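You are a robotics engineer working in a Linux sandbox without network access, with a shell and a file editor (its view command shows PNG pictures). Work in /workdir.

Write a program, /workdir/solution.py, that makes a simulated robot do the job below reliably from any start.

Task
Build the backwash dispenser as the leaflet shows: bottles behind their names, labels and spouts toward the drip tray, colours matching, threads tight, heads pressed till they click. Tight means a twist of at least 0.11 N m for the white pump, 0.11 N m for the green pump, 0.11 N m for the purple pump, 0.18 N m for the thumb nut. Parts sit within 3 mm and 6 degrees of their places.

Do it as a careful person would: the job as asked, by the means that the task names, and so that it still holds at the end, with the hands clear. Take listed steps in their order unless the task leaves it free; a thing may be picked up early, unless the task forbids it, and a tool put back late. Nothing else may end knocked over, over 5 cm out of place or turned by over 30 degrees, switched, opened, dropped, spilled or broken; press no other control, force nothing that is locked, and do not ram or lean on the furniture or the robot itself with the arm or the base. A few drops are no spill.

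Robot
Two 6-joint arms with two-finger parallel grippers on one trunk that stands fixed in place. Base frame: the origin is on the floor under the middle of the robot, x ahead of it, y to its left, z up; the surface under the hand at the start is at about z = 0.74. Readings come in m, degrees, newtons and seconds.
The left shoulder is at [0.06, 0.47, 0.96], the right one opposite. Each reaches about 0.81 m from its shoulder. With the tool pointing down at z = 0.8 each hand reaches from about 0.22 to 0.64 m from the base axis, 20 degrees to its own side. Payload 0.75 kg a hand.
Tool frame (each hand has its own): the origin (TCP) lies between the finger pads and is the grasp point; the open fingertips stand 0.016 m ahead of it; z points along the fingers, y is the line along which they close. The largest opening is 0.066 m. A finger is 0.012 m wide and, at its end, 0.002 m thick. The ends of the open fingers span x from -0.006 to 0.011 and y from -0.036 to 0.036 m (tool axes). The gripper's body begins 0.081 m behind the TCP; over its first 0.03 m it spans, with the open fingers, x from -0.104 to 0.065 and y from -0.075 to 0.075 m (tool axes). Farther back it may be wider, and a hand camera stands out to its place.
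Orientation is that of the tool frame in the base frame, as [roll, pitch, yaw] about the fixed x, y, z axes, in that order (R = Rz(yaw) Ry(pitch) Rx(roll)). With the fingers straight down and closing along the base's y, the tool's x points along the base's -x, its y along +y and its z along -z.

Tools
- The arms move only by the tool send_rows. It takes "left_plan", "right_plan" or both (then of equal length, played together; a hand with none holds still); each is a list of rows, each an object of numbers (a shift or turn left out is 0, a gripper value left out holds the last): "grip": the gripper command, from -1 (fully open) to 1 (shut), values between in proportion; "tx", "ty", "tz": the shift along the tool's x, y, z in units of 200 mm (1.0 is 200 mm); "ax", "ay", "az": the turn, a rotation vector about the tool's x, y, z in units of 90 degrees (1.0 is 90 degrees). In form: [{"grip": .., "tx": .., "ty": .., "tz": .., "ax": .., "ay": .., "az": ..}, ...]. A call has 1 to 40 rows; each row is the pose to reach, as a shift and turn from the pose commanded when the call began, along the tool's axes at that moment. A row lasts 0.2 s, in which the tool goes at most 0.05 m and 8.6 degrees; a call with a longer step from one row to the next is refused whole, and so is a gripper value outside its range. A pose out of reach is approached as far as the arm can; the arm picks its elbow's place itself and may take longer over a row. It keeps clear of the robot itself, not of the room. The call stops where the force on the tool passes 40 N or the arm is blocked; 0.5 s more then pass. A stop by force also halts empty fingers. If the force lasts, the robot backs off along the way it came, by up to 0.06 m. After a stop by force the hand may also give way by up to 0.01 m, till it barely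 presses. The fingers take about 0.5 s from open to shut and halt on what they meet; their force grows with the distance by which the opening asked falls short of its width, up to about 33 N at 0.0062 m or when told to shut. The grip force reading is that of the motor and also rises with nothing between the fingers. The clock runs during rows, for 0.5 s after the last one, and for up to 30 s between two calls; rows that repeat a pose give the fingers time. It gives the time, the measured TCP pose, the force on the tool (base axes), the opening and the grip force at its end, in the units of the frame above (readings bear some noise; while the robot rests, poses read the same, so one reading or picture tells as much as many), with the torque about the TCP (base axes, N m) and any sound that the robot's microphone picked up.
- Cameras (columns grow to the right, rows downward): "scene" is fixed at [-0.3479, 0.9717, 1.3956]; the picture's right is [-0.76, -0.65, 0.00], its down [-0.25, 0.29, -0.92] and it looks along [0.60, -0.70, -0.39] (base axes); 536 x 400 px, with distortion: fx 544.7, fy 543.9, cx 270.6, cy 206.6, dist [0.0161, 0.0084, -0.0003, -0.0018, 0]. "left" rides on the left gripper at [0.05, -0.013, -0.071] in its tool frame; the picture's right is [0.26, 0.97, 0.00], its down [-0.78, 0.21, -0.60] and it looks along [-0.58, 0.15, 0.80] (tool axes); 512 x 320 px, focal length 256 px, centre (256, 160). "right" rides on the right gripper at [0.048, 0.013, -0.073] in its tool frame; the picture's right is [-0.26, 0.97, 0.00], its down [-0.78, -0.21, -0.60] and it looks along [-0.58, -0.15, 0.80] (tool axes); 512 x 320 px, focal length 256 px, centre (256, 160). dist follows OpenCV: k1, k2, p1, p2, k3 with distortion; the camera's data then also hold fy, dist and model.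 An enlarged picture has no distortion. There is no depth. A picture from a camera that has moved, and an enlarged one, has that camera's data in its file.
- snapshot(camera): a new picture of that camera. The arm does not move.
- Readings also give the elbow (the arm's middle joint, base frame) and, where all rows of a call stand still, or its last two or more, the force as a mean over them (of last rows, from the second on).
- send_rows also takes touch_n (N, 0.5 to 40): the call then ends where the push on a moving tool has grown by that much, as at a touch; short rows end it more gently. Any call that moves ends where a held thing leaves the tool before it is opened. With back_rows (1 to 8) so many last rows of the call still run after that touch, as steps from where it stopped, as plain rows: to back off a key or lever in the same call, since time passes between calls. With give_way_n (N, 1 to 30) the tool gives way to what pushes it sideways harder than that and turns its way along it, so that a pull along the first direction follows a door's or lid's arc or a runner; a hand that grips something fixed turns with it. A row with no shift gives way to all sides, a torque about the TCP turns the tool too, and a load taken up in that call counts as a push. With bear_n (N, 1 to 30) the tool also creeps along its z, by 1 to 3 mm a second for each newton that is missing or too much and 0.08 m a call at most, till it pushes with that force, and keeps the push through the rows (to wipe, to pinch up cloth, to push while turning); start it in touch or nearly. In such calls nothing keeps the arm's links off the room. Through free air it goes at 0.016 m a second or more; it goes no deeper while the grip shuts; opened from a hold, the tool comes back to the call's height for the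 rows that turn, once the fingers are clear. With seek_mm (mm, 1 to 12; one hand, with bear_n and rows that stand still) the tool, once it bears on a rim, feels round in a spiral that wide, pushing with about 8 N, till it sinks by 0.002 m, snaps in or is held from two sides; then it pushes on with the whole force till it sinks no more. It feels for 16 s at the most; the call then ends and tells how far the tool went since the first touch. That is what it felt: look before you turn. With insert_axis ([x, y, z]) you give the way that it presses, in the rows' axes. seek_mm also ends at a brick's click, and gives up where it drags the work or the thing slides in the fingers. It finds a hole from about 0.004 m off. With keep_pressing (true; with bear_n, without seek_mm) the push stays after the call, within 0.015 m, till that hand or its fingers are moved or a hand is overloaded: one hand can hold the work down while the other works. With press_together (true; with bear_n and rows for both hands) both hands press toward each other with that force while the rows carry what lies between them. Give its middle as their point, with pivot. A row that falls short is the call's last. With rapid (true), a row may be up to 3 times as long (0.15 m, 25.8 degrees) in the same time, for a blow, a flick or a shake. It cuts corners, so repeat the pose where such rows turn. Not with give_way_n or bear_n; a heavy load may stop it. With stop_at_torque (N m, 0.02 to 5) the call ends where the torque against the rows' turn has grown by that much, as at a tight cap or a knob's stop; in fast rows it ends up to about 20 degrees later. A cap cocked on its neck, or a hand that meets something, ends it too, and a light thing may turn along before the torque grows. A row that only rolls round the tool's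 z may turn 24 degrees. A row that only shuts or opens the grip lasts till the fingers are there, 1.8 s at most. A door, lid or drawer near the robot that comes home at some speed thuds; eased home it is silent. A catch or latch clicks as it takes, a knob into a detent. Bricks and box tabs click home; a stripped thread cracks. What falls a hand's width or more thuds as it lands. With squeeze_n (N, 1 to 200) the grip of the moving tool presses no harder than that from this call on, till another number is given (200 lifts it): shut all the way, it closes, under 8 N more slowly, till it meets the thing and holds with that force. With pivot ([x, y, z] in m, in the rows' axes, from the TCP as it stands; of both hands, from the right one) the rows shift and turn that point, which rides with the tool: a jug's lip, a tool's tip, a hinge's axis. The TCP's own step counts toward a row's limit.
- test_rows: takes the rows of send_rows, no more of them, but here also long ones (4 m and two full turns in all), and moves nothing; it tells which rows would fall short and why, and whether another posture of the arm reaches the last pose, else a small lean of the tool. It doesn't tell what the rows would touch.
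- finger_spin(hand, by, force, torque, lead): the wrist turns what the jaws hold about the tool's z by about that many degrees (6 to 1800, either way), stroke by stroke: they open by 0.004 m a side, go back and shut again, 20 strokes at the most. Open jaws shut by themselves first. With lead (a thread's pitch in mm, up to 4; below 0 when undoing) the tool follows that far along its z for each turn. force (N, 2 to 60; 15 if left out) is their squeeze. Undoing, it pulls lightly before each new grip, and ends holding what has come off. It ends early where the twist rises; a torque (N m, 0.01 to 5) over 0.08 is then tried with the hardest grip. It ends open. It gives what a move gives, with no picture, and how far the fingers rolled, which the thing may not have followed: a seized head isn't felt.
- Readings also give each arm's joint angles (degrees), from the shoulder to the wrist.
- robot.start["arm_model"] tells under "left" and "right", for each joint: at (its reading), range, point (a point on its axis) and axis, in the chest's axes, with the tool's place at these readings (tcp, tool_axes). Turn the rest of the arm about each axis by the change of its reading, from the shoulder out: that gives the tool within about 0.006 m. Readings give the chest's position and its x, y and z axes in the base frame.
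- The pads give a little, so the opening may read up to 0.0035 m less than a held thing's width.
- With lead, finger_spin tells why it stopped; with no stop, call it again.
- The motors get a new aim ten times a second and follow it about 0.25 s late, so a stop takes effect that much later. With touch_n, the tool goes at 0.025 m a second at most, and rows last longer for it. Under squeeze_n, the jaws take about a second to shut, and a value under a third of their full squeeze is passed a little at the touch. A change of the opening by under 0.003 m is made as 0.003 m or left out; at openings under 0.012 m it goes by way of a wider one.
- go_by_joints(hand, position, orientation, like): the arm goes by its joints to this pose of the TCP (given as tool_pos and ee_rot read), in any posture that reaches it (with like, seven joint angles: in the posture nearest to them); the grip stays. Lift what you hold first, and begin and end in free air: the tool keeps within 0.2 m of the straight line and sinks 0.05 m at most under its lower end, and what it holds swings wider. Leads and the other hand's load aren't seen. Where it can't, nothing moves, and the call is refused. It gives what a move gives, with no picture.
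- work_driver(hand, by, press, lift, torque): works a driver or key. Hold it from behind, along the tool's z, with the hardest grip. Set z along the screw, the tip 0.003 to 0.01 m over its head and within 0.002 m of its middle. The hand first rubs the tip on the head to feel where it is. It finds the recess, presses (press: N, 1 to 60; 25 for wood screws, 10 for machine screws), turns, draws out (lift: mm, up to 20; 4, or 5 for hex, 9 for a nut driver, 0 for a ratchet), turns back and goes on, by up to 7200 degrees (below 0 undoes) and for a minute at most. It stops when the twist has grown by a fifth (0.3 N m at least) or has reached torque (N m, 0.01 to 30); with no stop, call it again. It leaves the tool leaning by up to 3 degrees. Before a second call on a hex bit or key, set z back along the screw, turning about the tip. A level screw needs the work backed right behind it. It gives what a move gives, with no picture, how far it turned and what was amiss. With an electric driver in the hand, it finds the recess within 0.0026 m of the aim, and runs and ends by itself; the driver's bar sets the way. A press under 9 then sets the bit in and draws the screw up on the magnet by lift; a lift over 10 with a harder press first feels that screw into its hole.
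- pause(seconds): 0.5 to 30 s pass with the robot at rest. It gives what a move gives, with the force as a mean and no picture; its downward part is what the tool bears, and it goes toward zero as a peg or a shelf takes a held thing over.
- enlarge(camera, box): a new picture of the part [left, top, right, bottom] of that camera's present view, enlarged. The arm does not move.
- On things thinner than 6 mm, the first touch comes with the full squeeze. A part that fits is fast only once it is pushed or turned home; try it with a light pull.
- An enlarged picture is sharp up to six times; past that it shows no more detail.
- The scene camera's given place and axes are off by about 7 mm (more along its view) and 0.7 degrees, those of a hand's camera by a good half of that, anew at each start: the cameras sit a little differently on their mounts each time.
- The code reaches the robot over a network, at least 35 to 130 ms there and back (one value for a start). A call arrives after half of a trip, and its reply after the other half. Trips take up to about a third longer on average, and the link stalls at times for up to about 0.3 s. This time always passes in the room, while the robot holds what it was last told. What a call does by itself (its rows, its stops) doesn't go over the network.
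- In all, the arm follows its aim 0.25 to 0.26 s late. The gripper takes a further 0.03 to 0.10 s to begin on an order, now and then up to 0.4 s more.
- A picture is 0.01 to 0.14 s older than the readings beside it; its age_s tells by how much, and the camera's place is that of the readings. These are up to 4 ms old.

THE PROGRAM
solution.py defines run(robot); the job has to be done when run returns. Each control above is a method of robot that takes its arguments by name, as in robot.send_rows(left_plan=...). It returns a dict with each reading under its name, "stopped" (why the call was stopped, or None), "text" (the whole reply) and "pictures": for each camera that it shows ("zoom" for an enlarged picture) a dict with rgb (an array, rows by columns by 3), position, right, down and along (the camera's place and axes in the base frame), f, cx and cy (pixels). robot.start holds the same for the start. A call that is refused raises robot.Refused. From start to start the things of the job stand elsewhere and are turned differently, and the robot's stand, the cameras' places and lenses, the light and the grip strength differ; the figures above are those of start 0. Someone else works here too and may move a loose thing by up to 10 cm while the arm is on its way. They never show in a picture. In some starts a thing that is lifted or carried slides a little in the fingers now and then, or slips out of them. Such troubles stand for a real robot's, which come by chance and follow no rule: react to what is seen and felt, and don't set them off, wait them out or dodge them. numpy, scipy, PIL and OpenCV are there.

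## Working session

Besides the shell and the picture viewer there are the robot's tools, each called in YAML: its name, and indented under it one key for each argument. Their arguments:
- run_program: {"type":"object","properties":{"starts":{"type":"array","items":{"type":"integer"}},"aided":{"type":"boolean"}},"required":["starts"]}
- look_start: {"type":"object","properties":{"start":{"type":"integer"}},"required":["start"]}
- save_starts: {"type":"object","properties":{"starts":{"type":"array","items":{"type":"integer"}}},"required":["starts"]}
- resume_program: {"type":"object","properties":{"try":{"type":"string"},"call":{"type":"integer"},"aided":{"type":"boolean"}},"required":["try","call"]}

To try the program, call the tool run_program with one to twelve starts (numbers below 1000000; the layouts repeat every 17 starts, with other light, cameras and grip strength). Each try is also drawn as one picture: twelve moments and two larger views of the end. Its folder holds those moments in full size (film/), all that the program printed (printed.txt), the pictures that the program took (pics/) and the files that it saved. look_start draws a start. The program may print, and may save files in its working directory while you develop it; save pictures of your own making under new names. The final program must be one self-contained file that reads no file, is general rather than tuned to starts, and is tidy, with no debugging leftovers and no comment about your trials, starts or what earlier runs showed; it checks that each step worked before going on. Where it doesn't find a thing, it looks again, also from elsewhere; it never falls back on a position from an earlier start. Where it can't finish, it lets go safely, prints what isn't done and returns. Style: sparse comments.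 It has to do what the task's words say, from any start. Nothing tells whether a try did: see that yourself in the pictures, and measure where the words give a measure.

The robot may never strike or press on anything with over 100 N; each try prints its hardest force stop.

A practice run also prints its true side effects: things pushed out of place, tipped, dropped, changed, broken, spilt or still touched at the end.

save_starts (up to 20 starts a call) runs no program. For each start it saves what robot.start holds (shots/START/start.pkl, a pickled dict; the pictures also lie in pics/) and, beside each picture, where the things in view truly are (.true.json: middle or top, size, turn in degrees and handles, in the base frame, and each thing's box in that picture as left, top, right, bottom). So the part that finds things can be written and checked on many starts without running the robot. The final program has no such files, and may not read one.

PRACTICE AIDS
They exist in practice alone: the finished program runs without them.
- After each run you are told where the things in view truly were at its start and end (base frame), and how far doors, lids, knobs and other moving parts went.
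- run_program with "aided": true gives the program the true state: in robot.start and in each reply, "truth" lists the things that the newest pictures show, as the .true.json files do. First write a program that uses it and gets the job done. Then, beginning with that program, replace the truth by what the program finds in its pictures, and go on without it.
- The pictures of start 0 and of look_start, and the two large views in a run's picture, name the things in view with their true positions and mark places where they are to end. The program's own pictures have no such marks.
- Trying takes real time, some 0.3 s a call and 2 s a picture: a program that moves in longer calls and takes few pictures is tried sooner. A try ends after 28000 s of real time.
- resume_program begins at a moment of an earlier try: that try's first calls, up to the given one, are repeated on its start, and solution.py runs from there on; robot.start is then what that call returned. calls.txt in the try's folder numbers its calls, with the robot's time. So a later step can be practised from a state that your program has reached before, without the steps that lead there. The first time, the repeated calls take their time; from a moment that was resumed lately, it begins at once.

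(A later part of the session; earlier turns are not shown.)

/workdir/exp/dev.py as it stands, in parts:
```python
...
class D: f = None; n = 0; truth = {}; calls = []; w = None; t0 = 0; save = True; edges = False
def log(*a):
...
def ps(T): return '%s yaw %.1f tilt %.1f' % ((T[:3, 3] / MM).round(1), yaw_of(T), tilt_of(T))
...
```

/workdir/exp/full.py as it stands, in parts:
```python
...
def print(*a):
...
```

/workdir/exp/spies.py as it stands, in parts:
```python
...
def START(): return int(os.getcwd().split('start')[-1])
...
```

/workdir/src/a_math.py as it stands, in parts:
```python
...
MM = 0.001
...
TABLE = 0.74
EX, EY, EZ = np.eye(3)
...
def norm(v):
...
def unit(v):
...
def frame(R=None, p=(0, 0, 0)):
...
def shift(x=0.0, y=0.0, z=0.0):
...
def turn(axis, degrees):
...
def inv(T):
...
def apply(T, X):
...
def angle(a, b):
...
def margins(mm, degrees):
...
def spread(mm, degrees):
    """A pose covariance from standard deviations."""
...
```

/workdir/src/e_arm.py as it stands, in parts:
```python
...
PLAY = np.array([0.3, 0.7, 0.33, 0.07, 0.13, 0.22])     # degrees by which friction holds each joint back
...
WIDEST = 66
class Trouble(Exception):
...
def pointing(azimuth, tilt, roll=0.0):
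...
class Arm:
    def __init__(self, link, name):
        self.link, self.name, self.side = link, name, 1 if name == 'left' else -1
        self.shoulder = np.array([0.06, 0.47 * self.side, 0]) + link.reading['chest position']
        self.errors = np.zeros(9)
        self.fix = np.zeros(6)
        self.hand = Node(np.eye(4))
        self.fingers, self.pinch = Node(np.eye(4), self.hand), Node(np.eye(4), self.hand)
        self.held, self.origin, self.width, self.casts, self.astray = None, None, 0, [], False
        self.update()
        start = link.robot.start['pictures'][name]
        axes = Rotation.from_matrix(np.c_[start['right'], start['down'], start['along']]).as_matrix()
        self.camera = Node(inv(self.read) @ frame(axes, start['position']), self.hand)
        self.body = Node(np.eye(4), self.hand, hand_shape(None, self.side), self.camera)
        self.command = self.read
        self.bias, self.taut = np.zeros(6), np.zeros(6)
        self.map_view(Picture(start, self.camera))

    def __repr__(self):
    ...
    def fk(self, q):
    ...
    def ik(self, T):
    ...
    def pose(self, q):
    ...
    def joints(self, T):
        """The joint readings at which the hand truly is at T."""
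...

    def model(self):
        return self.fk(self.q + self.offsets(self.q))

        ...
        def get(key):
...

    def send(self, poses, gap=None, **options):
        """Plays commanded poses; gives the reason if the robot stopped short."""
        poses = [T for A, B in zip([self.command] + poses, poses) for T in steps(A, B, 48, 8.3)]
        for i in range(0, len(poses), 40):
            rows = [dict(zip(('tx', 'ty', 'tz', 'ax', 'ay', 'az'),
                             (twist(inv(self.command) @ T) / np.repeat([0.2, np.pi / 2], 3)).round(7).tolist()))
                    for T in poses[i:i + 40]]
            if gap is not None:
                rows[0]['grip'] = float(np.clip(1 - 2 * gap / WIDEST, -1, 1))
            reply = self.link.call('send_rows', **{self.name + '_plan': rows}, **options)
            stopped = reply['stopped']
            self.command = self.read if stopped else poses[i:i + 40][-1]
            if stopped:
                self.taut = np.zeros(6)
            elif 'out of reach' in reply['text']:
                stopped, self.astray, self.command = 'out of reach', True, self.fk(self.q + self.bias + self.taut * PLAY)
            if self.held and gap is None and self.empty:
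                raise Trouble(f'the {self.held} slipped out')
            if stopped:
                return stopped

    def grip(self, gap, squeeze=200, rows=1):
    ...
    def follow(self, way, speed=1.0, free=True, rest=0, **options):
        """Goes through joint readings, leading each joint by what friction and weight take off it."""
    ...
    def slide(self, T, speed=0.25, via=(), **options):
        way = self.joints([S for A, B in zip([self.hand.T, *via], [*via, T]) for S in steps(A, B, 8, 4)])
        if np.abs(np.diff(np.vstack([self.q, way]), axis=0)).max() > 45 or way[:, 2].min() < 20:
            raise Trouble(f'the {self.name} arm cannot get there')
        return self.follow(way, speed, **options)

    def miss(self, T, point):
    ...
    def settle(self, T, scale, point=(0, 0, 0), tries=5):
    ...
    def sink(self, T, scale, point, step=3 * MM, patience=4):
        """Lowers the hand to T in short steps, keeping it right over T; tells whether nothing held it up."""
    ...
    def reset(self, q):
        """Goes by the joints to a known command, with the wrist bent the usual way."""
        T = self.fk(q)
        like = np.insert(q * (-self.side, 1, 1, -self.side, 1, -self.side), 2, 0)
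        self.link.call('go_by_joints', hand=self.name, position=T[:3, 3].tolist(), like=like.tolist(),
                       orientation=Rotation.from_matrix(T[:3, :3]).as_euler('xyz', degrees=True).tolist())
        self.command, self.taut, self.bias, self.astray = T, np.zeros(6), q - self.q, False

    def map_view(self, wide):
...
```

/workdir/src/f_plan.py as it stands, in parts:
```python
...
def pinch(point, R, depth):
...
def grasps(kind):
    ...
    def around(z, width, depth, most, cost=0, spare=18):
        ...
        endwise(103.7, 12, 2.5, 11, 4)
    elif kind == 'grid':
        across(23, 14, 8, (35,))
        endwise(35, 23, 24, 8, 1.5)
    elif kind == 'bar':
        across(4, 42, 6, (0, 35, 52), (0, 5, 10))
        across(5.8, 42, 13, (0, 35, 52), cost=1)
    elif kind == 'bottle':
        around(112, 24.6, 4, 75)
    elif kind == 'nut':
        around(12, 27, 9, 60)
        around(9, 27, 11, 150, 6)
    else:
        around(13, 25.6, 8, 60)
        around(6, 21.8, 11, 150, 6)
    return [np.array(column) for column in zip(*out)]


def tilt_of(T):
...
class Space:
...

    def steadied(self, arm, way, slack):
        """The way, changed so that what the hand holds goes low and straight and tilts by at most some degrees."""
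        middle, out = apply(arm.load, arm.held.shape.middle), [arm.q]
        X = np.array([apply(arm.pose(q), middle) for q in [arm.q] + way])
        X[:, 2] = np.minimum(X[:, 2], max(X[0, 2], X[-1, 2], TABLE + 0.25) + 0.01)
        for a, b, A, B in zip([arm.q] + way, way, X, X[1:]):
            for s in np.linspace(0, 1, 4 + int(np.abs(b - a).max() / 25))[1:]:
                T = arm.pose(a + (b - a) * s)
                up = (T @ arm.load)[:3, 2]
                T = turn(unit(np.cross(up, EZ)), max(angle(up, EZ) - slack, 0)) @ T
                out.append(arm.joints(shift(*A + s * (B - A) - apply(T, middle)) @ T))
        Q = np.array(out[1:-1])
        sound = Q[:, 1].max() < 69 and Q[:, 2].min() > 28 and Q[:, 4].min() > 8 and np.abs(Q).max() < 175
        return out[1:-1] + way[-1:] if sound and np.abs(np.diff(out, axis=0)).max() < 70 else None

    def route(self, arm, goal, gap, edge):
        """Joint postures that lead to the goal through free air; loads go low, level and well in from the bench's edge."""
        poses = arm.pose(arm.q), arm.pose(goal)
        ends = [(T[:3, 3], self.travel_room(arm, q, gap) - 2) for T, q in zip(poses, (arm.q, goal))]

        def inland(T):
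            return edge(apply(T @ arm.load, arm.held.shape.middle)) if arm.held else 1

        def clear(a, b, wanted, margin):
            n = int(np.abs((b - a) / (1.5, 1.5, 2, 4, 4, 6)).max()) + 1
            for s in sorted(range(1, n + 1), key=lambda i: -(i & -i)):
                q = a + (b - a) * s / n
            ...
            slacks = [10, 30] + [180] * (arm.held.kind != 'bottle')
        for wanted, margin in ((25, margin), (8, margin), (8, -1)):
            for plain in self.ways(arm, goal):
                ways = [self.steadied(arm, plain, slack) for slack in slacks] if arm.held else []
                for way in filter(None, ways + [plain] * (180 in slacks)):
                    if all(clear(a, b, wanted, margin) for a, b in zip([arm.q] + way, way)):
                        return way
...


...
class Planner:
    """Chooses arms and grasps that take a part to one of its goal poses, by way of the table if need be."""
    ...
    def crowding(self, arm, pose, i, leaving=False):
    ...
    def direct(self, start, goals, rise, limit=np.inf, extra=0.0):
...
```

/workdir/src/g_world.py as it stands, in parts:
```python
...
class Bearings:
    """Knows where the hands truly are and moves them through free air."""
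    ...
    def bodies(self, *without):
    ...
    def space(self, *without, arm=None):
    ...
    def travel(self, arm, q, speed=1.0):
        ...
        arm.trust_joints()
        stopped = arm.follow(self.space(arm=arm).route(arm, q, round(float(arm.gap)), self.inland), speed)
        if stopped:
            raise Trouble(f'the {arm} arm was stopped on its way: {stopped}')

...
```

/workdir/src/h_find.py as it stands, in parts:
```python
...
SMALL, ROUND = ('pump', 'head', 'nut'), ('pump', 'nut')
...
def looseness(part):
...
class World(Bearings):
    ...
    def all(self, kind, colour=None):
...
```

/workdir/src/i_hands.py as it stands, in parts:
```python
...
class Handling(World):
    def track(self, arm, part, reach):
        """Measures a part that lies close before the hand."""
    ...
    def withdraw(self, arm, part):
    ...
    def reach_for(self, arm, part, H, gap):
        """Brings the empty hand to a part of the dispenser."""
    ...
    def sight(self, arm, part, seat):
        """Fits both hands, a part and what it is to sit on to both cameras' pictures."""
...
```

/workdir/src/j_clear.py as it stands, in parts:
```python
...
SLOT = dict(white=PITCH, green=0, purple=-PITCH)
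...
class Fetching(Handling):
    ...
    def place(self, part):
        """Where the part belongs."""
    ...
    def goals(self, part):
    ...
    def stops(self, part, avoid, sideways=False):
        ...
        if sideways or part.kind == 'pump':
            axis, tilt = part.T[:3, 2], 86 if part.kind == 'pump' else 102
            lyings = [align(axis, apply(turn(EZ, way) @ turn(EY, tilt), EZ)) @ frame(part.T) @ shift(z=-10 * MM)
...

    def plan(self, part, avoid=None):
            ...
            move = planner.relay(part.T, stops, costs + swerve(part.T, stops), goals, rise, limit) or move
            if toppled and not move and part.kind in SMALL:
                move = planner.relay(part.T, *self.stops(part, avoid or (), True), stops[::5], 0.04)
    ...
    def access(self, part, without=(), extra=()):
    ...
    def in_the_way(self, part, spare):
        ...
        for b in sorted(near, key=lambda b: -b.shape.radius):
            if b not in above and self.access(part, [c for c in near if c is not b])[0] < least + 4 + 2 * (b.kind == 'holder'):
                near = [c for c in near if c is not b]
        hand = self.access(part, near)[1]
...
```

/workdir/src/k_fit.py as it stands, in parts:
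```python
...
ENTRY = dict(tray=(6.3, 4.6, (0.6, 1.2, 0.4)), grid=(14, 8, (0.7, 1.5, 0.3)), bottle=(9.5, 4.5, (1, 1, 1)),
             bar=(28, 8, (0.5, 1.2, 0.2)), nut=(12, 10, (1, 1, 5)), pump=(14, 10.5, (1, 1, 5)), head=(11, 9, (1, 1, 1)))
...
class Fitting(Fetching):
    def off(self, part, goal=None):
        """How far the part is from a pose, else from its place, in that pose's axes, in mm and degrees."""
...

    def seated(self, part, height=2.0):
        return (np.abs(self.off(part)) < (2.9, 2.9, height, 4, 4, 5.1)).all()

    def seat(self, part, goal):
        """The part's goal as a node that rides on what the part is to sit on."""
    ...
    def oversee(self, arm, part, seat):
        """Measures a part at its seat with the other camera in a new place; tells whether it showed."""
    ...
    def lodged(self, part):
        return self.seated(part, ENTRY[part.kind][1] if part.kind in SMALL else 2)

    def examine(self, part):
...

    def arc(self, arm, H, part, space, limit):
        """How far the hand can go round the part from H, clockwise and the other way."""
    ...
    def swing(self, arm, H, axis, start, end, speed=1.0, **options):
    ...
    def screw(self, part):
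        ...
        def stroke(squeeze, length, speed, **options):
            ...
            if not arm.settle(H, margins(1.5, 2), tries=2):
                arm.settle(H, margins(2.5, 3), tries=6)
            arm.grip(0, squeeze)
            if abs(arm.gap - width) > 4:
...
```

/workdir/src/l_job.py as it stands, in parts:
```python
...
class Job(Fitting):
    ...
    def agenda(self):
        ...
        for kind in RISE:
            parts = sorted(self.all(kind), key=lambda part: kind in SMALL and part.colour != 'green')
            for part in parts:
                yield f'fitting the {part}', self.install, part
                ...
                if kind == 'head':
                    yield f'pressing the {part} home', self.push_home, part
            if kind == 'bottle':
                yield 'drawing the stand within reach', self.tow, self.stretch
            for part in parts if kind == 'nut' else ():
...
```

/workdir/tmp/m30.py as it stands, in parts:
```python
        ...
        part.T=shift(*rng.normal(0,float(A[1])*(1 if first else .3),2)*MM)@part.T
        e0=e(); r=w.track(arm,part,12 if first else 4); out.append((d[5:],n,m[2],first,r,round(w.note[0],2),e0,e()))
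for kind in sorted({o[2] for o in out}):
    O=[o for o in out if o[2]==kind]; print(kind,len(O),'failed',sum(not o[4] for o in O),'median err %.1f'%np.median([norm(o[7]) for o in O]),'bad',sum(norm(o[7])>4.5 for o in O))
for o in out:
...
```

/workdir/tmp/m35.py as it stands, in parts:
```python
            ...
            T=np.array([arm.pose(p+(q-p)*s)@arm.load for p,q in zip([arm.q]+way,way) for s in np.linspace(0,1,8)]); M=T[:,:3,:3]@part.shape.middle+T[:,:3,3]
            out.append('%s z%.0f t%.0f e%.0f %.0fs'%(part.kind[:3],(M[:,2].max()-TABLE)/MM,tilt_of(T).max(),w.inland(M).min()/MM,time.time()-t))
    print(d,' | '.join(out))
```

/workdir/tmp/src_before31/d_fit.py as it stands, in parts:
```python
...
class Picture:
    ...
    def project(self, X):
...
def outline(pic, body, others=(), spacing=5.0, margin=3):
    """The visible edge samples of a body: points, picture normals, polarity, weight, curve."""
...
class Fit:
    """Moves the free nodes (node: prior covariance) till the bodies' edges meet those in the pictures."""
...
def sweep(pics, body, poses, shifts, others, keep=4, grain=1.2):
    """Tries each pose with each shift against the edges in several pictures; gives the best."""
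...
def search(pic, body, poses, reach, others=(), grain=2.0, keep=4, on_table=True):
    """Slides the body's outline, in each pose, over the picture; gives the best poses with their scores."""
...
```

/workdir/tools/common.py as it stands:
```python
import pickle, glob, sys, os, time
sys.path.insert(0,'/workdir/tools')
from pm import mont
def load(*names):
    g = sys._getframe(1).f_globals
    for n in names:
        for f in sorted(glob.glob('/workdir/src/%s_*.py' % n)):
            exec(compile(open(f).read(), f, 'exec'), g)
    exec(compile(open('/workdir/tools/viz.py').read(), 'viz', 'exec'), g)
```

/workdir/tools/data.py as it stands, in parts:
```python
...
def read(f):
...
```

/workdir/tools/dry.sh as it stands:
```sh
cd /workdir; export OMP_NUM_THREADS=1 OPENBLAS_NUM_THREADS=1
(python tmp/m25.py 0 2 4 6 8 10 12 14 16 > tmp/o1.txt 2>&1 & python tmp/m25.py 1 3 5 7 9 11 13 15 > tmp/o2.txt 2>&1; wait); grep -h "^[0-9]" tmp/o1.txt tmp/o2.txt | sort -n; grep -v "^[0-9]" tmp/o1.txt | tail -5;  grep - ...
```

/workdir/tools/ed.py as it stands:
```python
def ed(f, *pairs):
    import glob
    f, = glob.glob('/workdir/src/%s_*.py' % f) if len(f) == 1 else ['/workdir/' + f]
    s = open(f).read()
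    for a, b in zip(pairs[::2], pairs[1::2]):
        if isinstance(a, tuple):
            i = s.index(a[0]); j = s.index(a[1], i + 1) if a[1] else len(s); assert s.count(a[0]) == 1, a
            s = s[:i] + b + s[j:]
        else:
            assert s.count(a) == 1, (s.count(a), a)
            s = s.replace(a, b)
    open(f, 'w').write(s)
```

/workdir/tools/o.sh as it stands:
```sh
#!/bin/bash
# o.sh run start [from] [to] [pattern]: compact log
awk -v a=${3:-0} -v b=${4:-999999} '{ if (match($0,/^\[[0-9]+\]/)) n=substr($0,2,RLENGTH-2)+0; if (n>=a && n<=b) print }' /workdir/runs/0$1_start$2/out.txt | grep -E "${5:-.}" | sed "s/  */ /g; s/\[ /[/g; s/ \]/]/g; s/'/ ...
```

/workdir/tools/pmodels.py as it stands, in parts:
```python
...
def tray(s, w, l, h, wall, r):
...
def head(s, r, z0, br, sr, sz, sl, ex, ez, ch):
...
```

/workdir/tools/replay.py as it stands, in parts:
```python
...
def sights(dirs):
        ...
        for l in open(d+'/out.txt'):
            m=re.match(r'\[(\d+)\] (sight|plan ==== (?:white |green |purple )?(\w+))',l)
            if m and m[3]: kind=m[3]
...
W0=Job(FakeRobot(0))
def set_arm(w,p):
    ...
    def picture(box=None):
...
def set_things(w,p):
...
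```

```bash
cd /workdir && export OMP_NUM_THREADS=1; sed -i "s/'bad',sum(norm(o\[7\])>4.5 for o in O))/'bad',sum(norm(o[7])>4.5 for o in O),'low',sorted(o[5] for o in O)[:3])/; s/round(w.note\[0\],2)/round(float(w.note[0]),2)/" tmp/m30.py; cp -r src tmp/src_32; python tmp/m30.py 'runs/032_start[89]*' 1.5 > tmp/o3.txt & sleep 3; cd /workdir; cat > tmp/ed38.py <<'E'
from ed import ed
ed('i', """        for part.T in [home] + [T for _, T in search(wide, part, [home], reach, others, 1.2, 3)]:
            for span in (4, 2):
                fit = Fit([wide], [part], {part: looseness(part), arm.hand: spread((1, 1, 2), 0.25)}, others, span,
""", """        level = [T for _, T in search(wide, part, [home], reach, others, 1.2, 2)]
        for T in [home] + level + sweep([wide], part, [home], lattice(reach, reach, 6), others, 3):
            sag = shift(z=(home - T)[2, 3])
            part.T, arm.hand.rel = sag @ T, sag @ hand
            for span in (4, 2):
                fit = Fit([wide], [part], {part: looseness(part), arm.hand: spread((1, 1, 2.5), 0.25)}, others, span,
""",
"""def merit(score""", '''def lattice(*reaches):
    """Shifts of up to some mm along each axis."""
    return np.array(list(itertools.product(*[np.arange(-(r // 1.5), r // 1.5 + 1) for r in reaches]))) * 1.5 * MM


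def merit(score''',
"np.array([x * P[:3, 0] + z * P[:3, 2] for x in range(-8, 9) for z in range(-8, 9)]) * 1.5 * MM", "apply(frame(P), lattice(12, 0, 12))",
"""            shifts = np.array(list(itertools.product(range(-4, 5), range(-6, 7), range(-4, 5)))) * 1.5 * MM
            poses = sweep(pics, part, [part.T, seat.T], shifts, self.bodies(part))
""", """            turned = [seat.T @ turn(EZ, a) for a in (range(-30, 31, 3) if part.kind == 'head' else [0])]
            poses = sweep(pics, part, [part.T] + turned, lattice(6, 9, 6), self.bodies(part))
""")
E
PYTHONPATH=tools python tmp/ed38.py; python tmp/m30.py 'runs/032_start[89]*' 1.5; wait; cat tmp/o3.txt; cat tmp/m28.py
```

```text
bar 14 failed 0 median err 3.2 bad 4 low [0.92, 0.93, 0.95]
bottle 58 failed 0 median err 2.7 bad 12 low [0.68, 0.7, 0.71]
grid 14 failed 0 median err 2.1 bad 3 low [0.74, 0.76, 0.77]
head 56 failed 2 median err 3.2 bad 15 low [-0.68, -0.52, 0.71]
holder 20 failed 0 median err 3.8 bad 4 low [0.9, 0.91, 0.91]
nut 38 failed 0 median err 2.7 bad 7 low [0.82, 0.84, 0.84]
pump 48 failed 2 median err 3.5 bad 15 low [-0.09, -0.06, 0.68]
tray 14 failed 2 median err 4.2 bad 6 low [0.0, 0.0, 0.86]
032_start86 957 head True True 0.95 [ 3.2 -3.7] [-0.6 -4.5]
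032_start87 119 tray True True 0.97 [-3.8  0.3] [-4.8  0.8]
032_start87 121 tray False True 0.97 [-4.3  0.3] [-5.4  1.6]
032_start87 168 grid True True 0.77 [-4.5  0.9] [-6.9  7.6]
032_start87 170 grid False True 0.86 [-7.6  7.7] [-6.6  5.9]
032_start87 209 bottle True True 0.94 [-7.   4.7] [-6.7  4.7]
032_start87 211 bottle False True 0.87 [-7.2  4.1] [-6.9  4.4]
032_start87 225 bottle True True 0.85 [-4.7  1. ] [-5.9  2.7]
032_start87 227 bottle False True 0.86 [-5.7  3. ] [-5.9  1.9]
032_start87 310 bottle True True 0.88 [-10.6   0. ] [-7.2  7.3]
032_start87 312 bottle False True 0.9 [-6.5  6.9] [-7.   6.5]
032_start87 350 bottle True True 0.91 [-8.7  9.1] [-9.   2.7]
032_start87 352 bottle False True 0.89 [-8.9  2.9] [-9.2  2.8]
032_start87 369 bottle True True 0.87 [-7.   2.4] [-6.2  4.6]
032_start87 371 bottle False True 0.87 [-5.4  6.5] [-6.6  5.9]
032_start87 425 bar True True 0.98 [-6.6  7.6] [-9.   7.4]
032_start87 427 bar False True 0.93 [-9.7  6.6] [-9.2  7.5]
032_start87 487 nut True True 0.86 [-3.7  3. ] [-5.  1.]
032_start87 489 nut False True 0.93 [-4.5  1.1] [-6.1  1.5]
032_start87 1395 head True True 0.92 [-1.2  0.7] [-7.8  1.3]
032_start87 1397 head False True 0.92 [-8.3  1.6] [-6.8  1.8]
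032_start87 1536 head True True 0.88 [-6.1  3.8] [-7.   1.4]
032_start87 1538 head False True 0.93 [-7.1  1.4] [-6.9  1.5]
032_start89 117 tray True True 0.86 [-2.4 -5.5] [-0.7 -5.1]
032_start89 119 tray False True 0.89 [-0.3 -5.2] [-1.1 -5.3]
032_start89 420 nut False True 0.95 [-2.5 -2.4] [-2.6 -3.7]
032_start94 118 tray True True 0.98 [ 1.9 -2.9] [2.4 5.3]
032_start94 1330 head True False -0.68 [-9.2 84.2] [-9.2 84.2]
032_start95 158 tray True False 0.0 [-1.7  2.7] [-1.7  2.7]
032_start95 160 tray False False 0.0 [1.  3.2] [1.  3.2]
032_start97 259 grid True True 0.76 [4.8 2. ] [1.9 8.3]
032_start99 138 tray False True 0.98 [3.9 3.2] [4.  2.8]
032_start99 357 bottle True True 0.93 [-0.8  5.7] [-3.6  6.4]
032_start99 359 bottle False True 0.91 [-2.8  6.3] [-3.6  6.2]
032_start99 440 bar True True 0.97 [1.6 6.7] [-2.1  6.4]
032_start99 442 bar False True 0.96 [-2.2  6.3] [-1.8  5.7]
032_start99 520 nut True True 0.89 [3.8 6.4] [4.8 5.3]
032_start99 522 nut False True 0.91 [4.6 5.4] [4.7 4.6]
032_start99 583 nut True True 0.94 [4.9 3.4] [3.8 2.5]
032_start99 585 nut False True 0.95 [4.9 2.5] [3.5 3.2]
032_start99 1321 head True True 0.93 [7.  4.5] [5.9 4.1]
032_start99 1323 head False True 0.95 [5.2 5. ] [5.4 3.8]
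032_start99 1378 head True True 0.9 [1.6 1.5] [3.2 4.8]
032_start99 1380 head False True 0.9 [2.7 5.3] [3.5 5. ]
032_start99 1394 head True True 0.95 [4.4 6.2] [4.3 3.4]
032_start99 1396 head False True 0.95 [4.7 3.7] [4.8 3.9]
032_start99 1450 head True False -0.52 [ 54.2 -27.6] [ 54.2 -27.6]
032_start99 1458 head True True 0.88 [7.5 0.6] [4.5 2.9]
032_start99 1460 head False True 0.87 [4.2 2.8] [4.4 2.5]
0.1401517109106515
bar 14 failed 0 median err 3.0 bad 4 low [0.92, 0.93, 0.95]
bottle 58 failed 0 median err 2.7 bad 12 low [0.67, 0.7, 0.71]
grid 14 failed 0 median err 2.0 bad 2 low [0.74, 0.76, 0.78]
head 56 failed 2 median err 3.2 bad 15 low [-0.77, -0.49, 0.71]
holder 20 failed 0 median err 3.8 bad 5 low [0.9, 0.9, 0.9]
nut 38 failed 0 median err 2.8 bad 6 low [0.81, 0.83, 0.83]
pump 48 failed 2 median err 3.6 bad 18 low [-0.09, -0.06, 0.58]
tray 14 failed 2 median err 4.2 bad 6 low [0.0, 0.0, 0.86]
032_start86 957 head True True 0.95 [ 3.2 -3.7] [-0.7 -4.5]
032_start87 119 tray True True 0.97 [-3.8  0.3] [-4.7  0.8]
032_start87 121 tray False True 0.97 [-4.3  0.3] [-5.4  1.6]
032_start87 168 grid True True 0.76 [-4.5  0.9] [-7.   7.9]
032_start87 170 grid False True 0.86 [-7.6  7.7] [-6.6  6. ]
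032_start87 209 bottle True True 0.94 [-7.   4.7] [-6.7  4.6]
032_start87 211 bottle False True 0.87 [-7.2  4.1] [-6.9  4.3]
032_start87 225 bottle True True 0.85 [-4.7  1. ] [-5.8  2.7]
032_start87 227 bottle False True 0.86 [-5.7  3. ] [-5.9  1.9]
032_start87 310 bottle True True 0.88 [-10.6   0. ] [-7.  7.]
032_start87 312 bottle False True 0.9 [-6.5  6.9] [-7.   6.5]
032_start87 350 bottle True True 0.91 [-8.7  9.1] [-9.   2.5]
032_start87 352 bottle False True 0.88 [-8.9  2.9] [-9.2  2.9]
032_start87 369 bottle True True 0.87 [-7.   2.4] [-6.2  4.6]
032_start87 371 bottle False True 0.87 [-5.4  6.5] [-6.6  5.9]
032_start87 425 bar True True 0.98 [-6.6  7.6] [-9.   7.1]
032_start87 427 bar False True 0.93 [-9.7  6.6] [-9.2  7.5]
032_start87 487 nut True True 0.84 [-3.7  3. ] [-4.9  1. ]
032_start87 489 nut False True 0.93 [-4.5  1.1] [-6.   1.5]
032_start87 1395 head True True 0.92 [-1.2  0.7] [-7.7  1.3]
032_start87 1397 head False True 0.92 [-8.3  1.6] [-6.8  1.8]
032_start87 1536 head True True 0.87 [-6.1  3.8] [-7.   1.4]
032_start87 1538 head False True 0.93 [-7.1  1.4] [-6.9  1.5]
032_start89 117 tray True True 0.86 [-2.4 -5.5] [-0.7 -5. ]
032_start89 119 tray False True 0.89 [-0.3 -5.2] [-1.1 -5.3]
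032_start94 1330 head True False -0.77 [-9.2 84.2] [-9.2 84.2]
032_start95 158 tray True False 0.0 [-1.7  2.7] [-1.7  2.7]
032_start95 160 tray False False 0.0 [1.  3.2] [1.  3.2]
032_start99 136 tray True True 0.98 [ 2.2 -0.9] [4.2 3.6]
032_start99 138 tray False True 0.98 [3.9 3.2] [4.  2.8]
032_start99 357 bottle True True 0.93 [-0.8  5.7] [-3.6  6.3]
032_start99 359 bottle False True 0.91 [-2.8  6.3] [-3.6  6.2]
032_start99 440 bar True True 0.97 [1.6 6.7] [-2.   6.2]
032_start99 442 bar False True 0.96 [-2.2  6.3] [-1.8  5.7]
032_start99 520 nut True True 0.89 [3.8 6.4] [4.4 5.3]
032_start99 522 nut False True 0.87 [4.6 5.4] [3.6 5.1]
032_start99 583 nut True True 0.94 [4.9 3.4] [3.8 2.5]
032_start99 585 nut False True 0.95 [4.9 2.5] [3.5 3.2]
032_start99 1321 head True True 0.93 [7.  4.5] [5.8 4.1]
032_start99 1323 head False True 0.95 [5.2 5. ] [5.5 3.9]
032_start99 1378 head True True 0.9 [1.6 1.5] [3.2 4.8]
032_start99 1380 head False True 0.9 [2.7 5.3] [3.4 4.9]
032_start99 1394 head True True 0.95 [4.4 6.2] [4.4 3.6]
032_start99 1396 head False True 0.95 [4.7 3.7] [4.8 4. ]
032_start99 1450 head True False -0.49 [ 54.2 -27.6] [ 54.2 -27.6]
032_start99 1458 head True True 0.88 [7.5 0.6] [4.5 2.9]
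032_start99 1460 head False True 0.87 [4.2 2.8] [4.4 2.5]
0.09175687891836384
exec(open('tools/replay.py').read())
A=sys.argv[1:]; out=[]; t0=time.time(); rng=np.random.default_rng(1); noise=float(A[1])
for i,(d,n,kind) in enumerate(sights(sorted(glob.glob(A[0])))):
    if len(A)>2 and kind not in A[2:]: continue
    w,arm,part,seat,truth=stage_sight(d,n,kind)
    if arm.held: arm.pinch.rel=arm.pinch.rel@untwist(noise*rng.normal(0,1,6)*margins((3,.3,3),(.5,5,.5)))
    e0=error(w,part,truth); s=w.sight(arm,part,seat); e=error(w,part,truth)
    if e is not None: out.append((d[5:],n,kind,bool(arm.held),s,e0,e))
for kind in RISE:
    E=np.array([o[6] for o in out if o[2]==kind])
    if len(E): bad=(np.abs(E)>(2.2,2.5,2.2,2.5)).any(1); print(kind,len(E),'bad',bad.sum(),'mean',E[~bad].mean(0),'sd',E[~bad].std(0),'score %.2f'%np.median([o[4] for o in out if o[2]==kind]))
B=[o for o in out if (np.abs(o[6])>(2.2,2.5,2.2,2.5)).any()]
for o in B[::max(1,len(B)//12)]: print(*o[:4],'%.2f'%o[4],o[5].round(1),o[6].round(1))
print('%.2f s each'%((time.time()-t0)/len(out)))
```

```bash
cd /workdir && cat > tmp/m37.py <<'E'
exec(open('tools/replay.py').read())
ims=[]
for n,reach in ((972,12),(974,4)):
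    p=read('runs/032_start86/p%05dw.pkl'%n); w=W0; arm=set_arm(w,p); set_things(w,p); part,=w.all('pump','purple')
    if n==974: part.T=last
    print([t for t in p['truth'] if t['name']=='purple pump'][0]['centre'], part.middle)
    r=w.track(arm,part,reach); print(r,w.note[:2],w.note[2]/margins(1,1),w.note[3]/margins(1,1),part.middle); last=part.T
    pic=arm.picture(); im=cv2.resize((255*(pic.rgb/255.)**.6).astype(np.uint8),None,fx=3,fy=3,interpolation=cv2.INTER_CUBIC)
    for u in pic.project(apply(part.T,outline(pic,part,w.bodies(part),3.)[0])): cv2.circle(im,tuple(((u+.5)*3).astype(int)),1,(255,0,0),-1)
    ims.append(im[100:520,330:1030,::-1])
cv2.imwrite('tmp/a.png',np.hstack(ims))
E
python tmp/m37.py
```

```text
[0.741, -0.227, 0.759] [ 0.74 -0.23  0.75]
True (np.float64(0.9512744908296155), np.float64(30.5)) [-5.12  3.22 -3.3  -0.34 -0.99  0.  ] [-0.01 -0.01  0.69 -0.    0.   -0.  ] [ 0.74 -0.23  0.75]
[0.741, -0.227, 0.759] [ 0.74 -0.23  0.75]
True (np.float64(0.9422088564850628), np.float64(24.25)) [-0.37  0.21  0.81 -1.37  0.31  0.  ] [ 0.   -0.    0.02  0.    0.   -0.  ] [ 0.74 -0.23  0.75]
```

View /workdir/tmp/a.png

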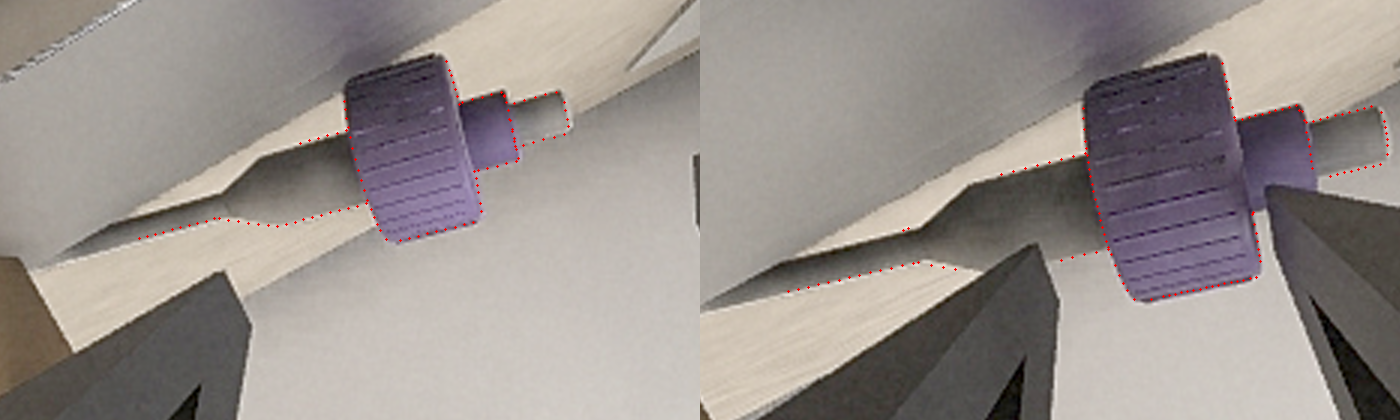

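```bash
cd /workdir && cat > tmp/ed39.py <<'E'
from ed import ed
ed('e',
"STIFF = ", "SAG = np.array([0, -0.8, 0.35, 0, -0.55, 0])            # degrees by which weight does\nSTIFF = ",
"""        self.command = self.read
        self.bias, self.taut = np.zeros(6), np.zeros(6)
""", """        self.rest_here()
""",
"""            self.command = self.read if stopped else poses[i:i + 40][-1]
            if stopped:
                self.taut = np.zeros(6)
            elif 'out of reach' in reply['text']:
                stopped, self.astray, self.command = 'out of reach', True, self.fk(self.q + self.bias + self.taut * PLAY)
""", """            self.command = poses[i:i + 40][-1]
            if not stopped and 'out of reach' in reply['text']:
                stopped, self.astray = 'out of reach', True
            if stopped:
                self.rest_here()
""",
"""    def send(self, poses""", '''    def rest_here(self):
        self.command, self.bias, self.taut = self.fk(self.q + SAG), SAG.copy(), np.zeros(6)

    def rebase(self):
        """Puts what the bias has learnt down to an error in the reckoned command, which adds up from row to row."""
        self.command, self.bias = self.fk(self.ik(self.command) + SAG - self.bias), SAG.copy()

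    def send(self, poses''',
"""        self.taut = np.zeros(6)
        self.follow([self.q], 0.3, free=False)
""", """        self.bias, self.taut = SAG.copy(), np.zeros(6)
        self.follow([self.q], 0.3, free=False)
""",
"""        return self.follow(way, speed, **options)
""", """        stopped = self.follow(way, speed, **options)
        self.rebase()
        return stopped
""",
"""        self.command, self.taut, self.bias, self.astray = T, np.zeros(6), q - self.q, False
""", """        self.astray = False
        self.rest_here()
""",
"Goes by the joints to a known command, with the wrist bent the usual way.", "Goes by the joints, so that the wrist is bent the usual way and the command is within reach.")
ed('g', """        stopped = arm.follow(self.space(arm=arm).route(arm, q, round(float(arm.gap)), self.inland), speed)
""", """        arm.rebase()
        stopped = arm.follow(self.space(arm=arm).route(arm, q, round(float(arm.gap)), self.inland), speed)
        arm.rebase()
""")
ed('f',
"""        around(112, 24.6, 4, 75)
""", """        around(112, 24.6, 4, 75)
        for z, azimuth, tilt in itertools.product((45, 72), range(0, 360, 90), np.arange(-135, 136, 7.5)):
            out.append((pinch((0, 0, z), pointing(azimuth, tilt), 10), 52, WIDEST, 5))
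""",
"""        around(13, 25.6, 8, 60)
""", """        around(13, 25.6, 8, 60)
        out = [(G, width, gap, 5 * G[0, 1] ** 4) for G, width, gap, _ in out]       # fingers clear of the spout
""",
("    def steadied(self, arm, way, slack):", "        Q = np.array(out[1:-1])"), '''    def low_ways(self, arm, goal):
        """Ways that take a load round things and raise it only near the higher end, the lowest first."""
        A, B = arm.load_at(arm.q), arm.load_at(goal)
        aside, low, corners = unit(np.cross(B - A, EZ)), min(A[2], B[2]), []
        for s, d, z in itertools.product((0.15, 0.4, 0.65, 0.85, 1), np.arange(-4, 5) * 0.045, (0, 0.03)):
            C = np.r_[(A + s * (B - A) + d * aside)[:2], low + z]
            corners.append([C] + [np.r_[C[:2], B[2]]] * int(B[2] > C[2] + 0.02))

        def legs(corners):
            X = np.array([A, *corners, B])
            return norm(np.diff(X, axis=0)), (X[1:, 2] + X[:-1, 2]) / 2 - TABLE
        for X in sorted([[]] + corners, key=lambda X: legs(X)[0] @ legs(X)[1] ** 2 * (1 + 0.05 * len(X))):
            shares = np.cumsum(legs(X)[0]) / (legs(X)[0].sum() + 1e-9)
            yield [arm.bearing(arm.q + s * (goal - arm.q), C, 180 if tilt_of(arm.held.T) > 25 else 10)
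                   for s, C in zip(shares, X)] + [goal]

    def steadied(self, arm, way, slack):
        """The way, changed so that what the hand holds goes low and straight and tilts by at most some degrees."""
        X, out = np.array([arm.load_at(q) for q in [arm.q] + way]), [arm.q]
        X[:, 2] = np.minimum(X[:, 2], max(X[0, 2], X[-1, 2], TABLE + 0.25) + 0.01)
        for a, b, A, B in zip([arm.q] + way, way, X, X[1:]):
            shares = np.linspace(0, 1, 4 + int(np.abs(b - a).max() / 25))[1:]
            out += [arm.bearing(a + s * (b - a), A + s * (B - A), slack) for s in shares]
''',
"sound = Q[:, 1].max() < 69 and Q[:, 2].min() > 28 and Q[:, 4].min() > 8 and np.abs(Q).max() < 175",
"sound = (Q > (-90, -55, 28, -175, 8, -175)).all() and (Q < (90, 69, 152, 175, 122, 175)).all()",
"""        for wanted, margin in ((25, margin), (8, margin), (8, -1)):
            for plain in self.ways(arm, goal):
                ways = [self.steadied(arm, plain, slack) for slack in slacks] if arm.held else []
                for way in filter(None, ways + [plain] * (180 in slacks)):
""", """        stages = [(self.low_ways, 16, margin), (self.ways, 25, margin), (self.ways, 8, margin), (self.ways, 8, -1)]
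        for source, wanted, margin in stages[not arm.held:]:
            for plain in source(arm, goal):
                ways = [self.steadied(arm, plain, slack) for slack in slacks] if arm.held else []
                for way in filter(None, ways + [plain] * (180 in slacks and source == self.ways)):
""")
ed('e', """    def model(self):
""", '''    def load_at(self, q):
        return apply(self.pose(q) @ self.load, self.held.shape.middle)

    def bearing(self, q, X, slack):
        """The posture like q that has the load at X, tilted by at most some degrees."""
        T = self.pose(q) @ self.load
        T = turn(unit(np.cross(T[:3, 2], EZ)), max(angle(T[:3, 2], EZ) - slack, 0)) @ T
        return self.joints(shift(*X - apply(T, self.held.shape.middle)) @ T @ inv(self.load))

    def model(self):
''')
ed('j', "if toppled and not move and part.kind in SMALL:", "if toppled and not move and part.kind in ('bottle', *SMALL):",
"86 if part.kind == 'pump' else 102", "dict(pump=86, bottle=90).get(part.kind, 102)",
"""            if b not in above and self.access(part, [c for c in near if c is not b])[0] < least + 4 + 2 * (b.kind == 'holder'):
""", """            bearable = max(least + 2, 7) if b.kind == 'holder' else least + 4
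            if b not in above and self.access(part, [c for c in near if c is not b])[0] < bearable:
""")
ed('k', """                arm.settle(H, margins(2.5, 3), tries=6)
""", """                arm.sink(H, margins(1.5, 2), (0, 0, 0), patience=2)
""",
"""    def arc(self, arm""", '''    def aim(self, head):
        """Turns a head that is home till its spout points to the tray."""
        for _ in range(3):
            if abs(self.off(head)[5]) < 2.5:
                return
            move = Planner(self.arms, head, self.space(head)).direct(head.T, self.goals(head), 0)
            if not move:
                break
            arm, seat = move.arm, self.seat(head, move.goal)
            self.reach_for(arm, head, head.T @ move.grasp, move.gap)
            arm.settle(head.T @ move.grasp, margins(1.2, 1.5), tries=4)
            arm.grip(0, 15)
            self.oversee(arm, head, seat)
            for _ in range(3):
                if abs(self.off(head)[5]) > 1:
                    self.swing(arm, arm.hand.T, head.p, 0, -self.off(head)[5], 0.25, free=False)
                    self.sight(arm, head, seat)
            arm.grip(move.gap, rows=2)
            self.withdraw(arm, head)
            self.sight(arm, head, seat)
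        if abs(self.off(head)[5]) > 5:
            raise Trouble(f'the spout of the {head} points aside')

    def arc(self, arm''',
("    def seated(self, part", "    def seat(self"), """    def seated(self, part, height=2.0, turned=5.1):
        return (np.abs(self.off(part)) < (2.9, 2.9, height, 4, 4, turned)).all()

""",
"        return self.seated(part, ENTRY[part.kind][1] if part.kind in SMALL else 2)\n",
"        return self.seated(part, ENTRY[part.kind][1], 45) if part.kind in SMALL else self.seated(part)\n")
ed('l', """            parts = sorted(self.all(kind), key=lambda part: kind in SMALL and part.colour != 'green')
""", """            parts = sorted(self.all(kind), key=lambda part: part.colour != 'green' if kind in SMALL else SLOT.get(part.colour, 0))
""", """                    yield f'pressing the {part} home', self.push_home, part
""", """                    yield f'pressing the {part} home', self.push_home, part
                    yield f'aiming the {part}', self.aim, part
""")
E
PYTHONPATH=tools python tmp/ed39.py; export OMP_NUM_THREADS=1; sed -i "s/out.append('%s z%.0f t%.0f e%.0f %.0fs'%(part.kind\[:3\],(M\[:,2\].max()-TABLE)\/MM,/dl=norm(np.diff(M,axis=0)); out.append('%s %.0f:%.0f t%.0f e%.0f %.0fs'%(part.kind[:2],(M[:,2].max()-TABLE)\/MM,(M[1:,2]@dl\/dl.sum()-TABLE)\/MM,/" tmp/m35.py; (python tmp/m35.py runs/032_start{87,97,101} & python tmp/m35.py runs/032_start{94,99}; wait) | sed 's/ 0s//g'
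```

```text
runs/032_start87 tr 65:55 t5 e135 | gr 86:74 t3 e50 2s | bo 107:107 t0 e119 | bo 251:157 t31 e100 4s | bo 142:128 t2 e194 1s | bo 261:224 t10 e147 12s | ba 191:172 t2 e204 2s | nu 59:48 t1 e21 | nu 169:99 t2 e134 | nu 154:92 t10 e-4 1s | pu 215:133 t82 e64 | pu 64:58 t105 e55 | pu 216:141 t88 e56 | pu 63:59 t86 e72 | pu 214:140 t88 e119 | he 58:57 t1 e121 | he 200:129 t3 e119 | he 58:57 t2 e119 | he 190:127 t10 e117 1s | he 58:57 t1 e121 | he 201:127 t3 e120 1s
runs/032_start97 tr 61:54 t3 e106 | gr 90:76 t8 e118 1s | bo 111:110 t1 e123 | bo 260:221 t31 e111 1s | bo 145:132 t4 e172 | bo 234:175 t11 e209 | bo 234:165 t10 e209 | bo 233:174 t11 e209 | bo 234:165 t10 e210 | bo 233:174 t10 e210 | bo 234:166 t10 e211 | bo 234:175 t10 e210 | bo 235:167 t10 e210
runs/032_start101 tr 59:53 t5 e84 1s | gr 260:192 t10 e113 2s | bo 110:101 t7 e118 | bo 260:217 t31 e122 2s | bo 112:109 t1 e122 | bo 157:118 t90 e130 | bo 141:127 t8 e223 1s
runs/032_start94 tr 56:56 t1 e94 | gr 65:64 t2 e95 | bo 143:130 t9 e196 1s | bo 143:130 t1 e195 1s | bo 216:202 t2 e135 11s | ba 161:100 t2 e202 | nu 59:47 t1 e41 | nu 166:98 t1 e138 | nu 155:82 t10 e-19 | pu 215:131 t77 e2 | pu 260:178 t109 e94 1s | pu 217:148 t82 e103 | pu 65:65 t87 e89 | pu 217:126 t87 e111 | he 226:204 t11 e148 5s | he 58:57 t1 e70 | he 192:93 t11 e67 | he 60:59 t3 e120 | he 201:128 t3 e121 1s
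runs/032_start99 tr 60:54 t29 e111 | gr 91:77 t10 e60 1s | bo 109:107 t0 e119 | bo 138:129 t2 e124 | bo 142:128 t2 e188 2s | bo 260:228 t10 e165 15s | ba 208:167 t2 e236 3s | pu 92:77 t98 e111 | nu 55:54 t10 e116 | nu 169:114 t1 e118 | nu 156:85 t6 e57 | pu 219:134 t87 e168 1s | pu 218:160 t89 e105 | pu 222:138 t87 e144 1s | he 201:107 t10 e201 1s | he 59:55 t4 e167 | he 196:95 t10 e163 | he 60:54 t3 e125 | he 200:130 t10 e126 1s
```

```bash
cd /workdir && for s in 87 97 101; do W=170 tools/o.sh 32 $s 0 425 "plan.*(bottle|grid)" | sed 's/grasp.*tilt/t/; s/plan ====//' | uniq -f1 | head -6; done
```

```text
[165]  grid left cost 3.5 direct t 145.0 lean 35/35 q [4. 25. 130. -59. 42. 144.] [-30. 60. 50. -41. 55. 80.]
[206]  purple bottle left cost 1.9 relay t 180.0 lean 0/0 q [-25. 38. 73. -4. 66. -116.] [-47. 41. 66. -4. 69. -144.]
[222]  purple bottle right cost 1.8 direct t 135.0 lean 45/45 q [63. 45. 71. -46. 34. -111.] [32. 50. 61. 35. 31. 132.]
[307]  white bottle left cost 1.6 direct t 135.0 lean 45/45 q [-1. 21. 117. -80. 34. -63.] [-26. 47. 65. -48. 34. -114.]
[347]  green bottle left cost 2.7 direct t 135.0 lean 45/45 q [-10. 21. 116. 65. 38. -114.] [-40. 52. 54. 7. 26. -15.]
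[367]  green bottle left cost 2.8 direct t 135.0 lean 44/45 q [-10. 21. 116. 65. 37. -114.] [-40. 53. 53. 8. 27. -15.]
[256]  grid left cost 1.7 direct t 150.0 lean 30/30 q [-24. 33. 108. -53. 36. 105.] [-26. 54. 60. -34. 55. 76.]
[318]  purple bottle left cost 3.8 relay t 180.0 lean 0/0 q [-17. 40. 68. -2. 73. 49.] [-29. 22. 100. -2. 59. -4.]
[336]  purple bottle left cost 3.4 direct t 127.5 lean 52/52 q [-12. 45. 77. -38. 99. -39.] [-42. 56. 53. 33. 25. 138.]
[372]  white bottle left cost 0.9 direct t 150.0 lean 30/30 q [-3. 12. 121. -44. 31. 76.] [-29. 45. 62. 1. 45. -5.]
[409]  green bottle left cost 1.7 direct t 135.0 lean 45/45 q [19. 25. 111. -65. 49. -63.] [-38. 48. 63. 32. 32. 134.]
[139]  grid left cost 1.2 direct t 160.0 lean 20/20 q [9. 21. 129. -32. 39. -53.] [-38. 55. 57. -18. 57. -123.]
[156]  grid left cost 1.3 direct t 155.0 lean 25/25 q [24. 27. 119. -29. 50. -40.] [-37. 53. 62. -25. 52. -117.]
[200]  purple bottle left cost 2.3 relay t 157.5 lean 23/22 q [-23. 28. 93. -26. 61. 99.] [-60. 47. 58. 0. 52. -3.]
[215]  purple bottle right cost 1.2 direct t 142.5 lean 38/38 q [66. 40. 78. -41. 72. -70.] [35. 45. 66. 25. 38. 136.]
[254]  white bottle left cost 0.9 direct t 150.0 lean 30/30 q [-53. 9. 127. 46. 31. -87.] [-41. 44. 64. 15. 45. -32.]
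[307]  green bottle left cost 2.3 relay t 180.0 lean 0/0 q [-9. 16. 109. 0. 54. -10.] [-47. 27. 91. 0. 62. 10.]
```

```bash
cd /workdir && cat > tmp/ed40.py <<'E'
from ed import ed
ed('f', """            cost += self.crowding(self.arms[a], start, i)
            if cost < limit:
""", """            if tilt_of(start) < 25:
                cost += ((np.diff(self.arms[a].joints([start, goals[g]] @ self.G[i]), axis=0)[0, 3:] / (120, 120, 240)) ** 2).sum()
            if cost < limit:
                cost += self.crowding(self.arms[a], start, i)
            if cost < limit:
""")
E
PYTHONPATH=tools python tmp/ed40.py; cat > exp/drops.py <<'E'
# practice only: lets chosen parts go in mid-carry, to test the recovery
D.most = 24; D.dropping = None; D.rng = np.random.default_rng(START())
D.drops = list(D.rng.choice(['tray', 'grid', 'bottle', 'bottle', 'bar', 'nut', 'pump', 'head', 'head'], 5, replace=False))
_travel = Bearings.travel
def travel(w, arm, q, *a):
    if arm.held and arm.held.kind in D.drops and norm(arm.pose(q)[:3, 3] - arm.hand.p) > 0.1 and norm((arm.load_at(q) - w.place(arm.held)[:3, 3])[:2]) < 0.03:
        D.drops.remove(arm.held.kind); D.dropping = arm
    try: return _travel(w, arm, q, *a)
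    finally: D.dropping = None
Bearings.travel = travel
_send = Arm.send
def send(arm, poses, gap=None, **o):
    if D.dropping is not arm: return _send(arm, poses, gap, **o)
    D.dropping = None; k = max(1, int(len(poses) * D.rng.uniform(0.15, 0.85)))
    _send(arm, poses[:k]); log('PRINT DROP', arm.held, ps(arm.held.T)); _send(arm, poses[k:k + 3], min(arm.gap + 12, WIDEST)); _send(arm, [arm.command], 0)
    raise Trouble(f'the {arm.held} slipped out')
Arm.send = send
E
sed -i 's/^def START.*/def START(): return int(os.getcwd().split("start")[-1]) if "start" in os.getcwd() else 0/' exp/spies.py; (time tools/dry.sh) 2>&1 | sed 's/<[lr][0-9]*> //g'
```

```text
0 0.598 -0.007 pug:R6> tr:R9>> bog:L8 TOW40/12 ba:L13> pug:R2 pup:R3 puw:R4 heg:R5>> 54s
1 0.593 0.103 pug:L5> tr:L6 TOW40/6 ba:L3> pug:L2 DRAG139/-27(1) pup:R9> pup:L2 puw:R3> puw:L2 <l140>>>> DRAG139/27(1) 67s
2 0.574 0.024 tr:L7> TOW40/12 ba:L9> pug:R2 DRAG199/-19(1) pup:R3> pup:R2 puw:R5 <l120>>>> DRAG199/19(1) 72s
3 0.529 -0.031 tr:R5> ba:L6> ba:R5> puw:R3> pug:R2 puw:R3 pup:R4> pup:R2 <r120>> 64s
4 0.534 -0.030 tr:R5>> TOW40/12 ba:L15> pug:R4 puw:R2 DRAG160/-15(1) pup:R2 <r130>> DRAG160/15(1) 59s
5 0.541 0.039 TOW40/6 pug:L9> tr:L5 ba:L4> pug:L2 puw:R5 pup:R4> pup:R2 <r90>> 33s
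6 0.492 -0.033 tr:R5 ba:L4> pup:R2>>>> puw:R7> pug:R9> pug:R2 pup:R2 puw:L2 59s
7 0.538 -0.000 tr:R6> TOW40/6 ba:L3 pug:L2 puw:R4 DRAG219/-21(1) pup:R2 <r110>>> DRAG219/21(1) 40s
8 0.557 0.077 puw:R5> tr:L6 TOW40/-0 ba:L2> pug:R3 puw:L2 DRAG160/-15(3) pup:R10> pup:R3 <l60>> hep:R5> DRAG160/15(2) 50s
9 0.550 0.051 tr:L6 TOW40/12 ba:L3> pug:R2 puw:R4> puw:L2 DRAG220/-0(2) pup:R7> pup:R2 <r80>>>> DRAG220/0(2) 80s
10 0.549 0.050 puw:L3> tr:L5 TOW40/-0 ba:L3> pug:R3 DRAG234/-46(2) pup:R2 puw:L2 <l140>>> DRAG234/46(2) 38s
11 0.577 -0.073 tr:R6>> TOW40/12 ba:L5 pup:R2>> pug:R1 pup:R2 DRAG219/-21(2) puw:R7> puw:R2 <l80>> DRAG219/21(2) 71s
12 0.588 0.084 tr:L6 bop:L5> TOW40/0 ba:L4> pug:R3> pug:L2 DRAG80/8(1) pup:R13> pup:R2 puw:R3> puw:L2 <l130>>> DRAG80/-8(1) 64s
13 0.541 0.069 pug:R4> ba:L3>>>> pug:R4> puw:R9> DRAG158/-31(1) nu:R10> puw:L3> DRAG29/17(1) pug:L2 pup:R3 puw:L2 DRAG29/-17(1) DRAG158/31(1) 65s
14 0.575 0.023 tr:R7> TOW40/6 ba:L3> pup:R3> DRAG238/-23(2) pug:R5 pup:R2 puw:R4 <l120>>>> DRAG238/23(2) 52s
15 0.532 0.005 pup:R2> tr:L6 TOW40/12 ba:L15>>>> pug:R7> DRAG160/-15(1)> pug:R2> DRAG0/0(1) pug:R2 pup:R2 puw:R6 DRAG0/0(1) DRAG160/15(1) 94s
16 0.528 0.013 tr:L6> ba:L5 <r120>> DRAG140/-0(4) pug:R6> pug:R2 pup:R3 puw:R3> puw:L2 <l110>> DRAG140/0(2) 40s

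real	8m35.621s
user	16m16.873s
sys	0m17.645s
```

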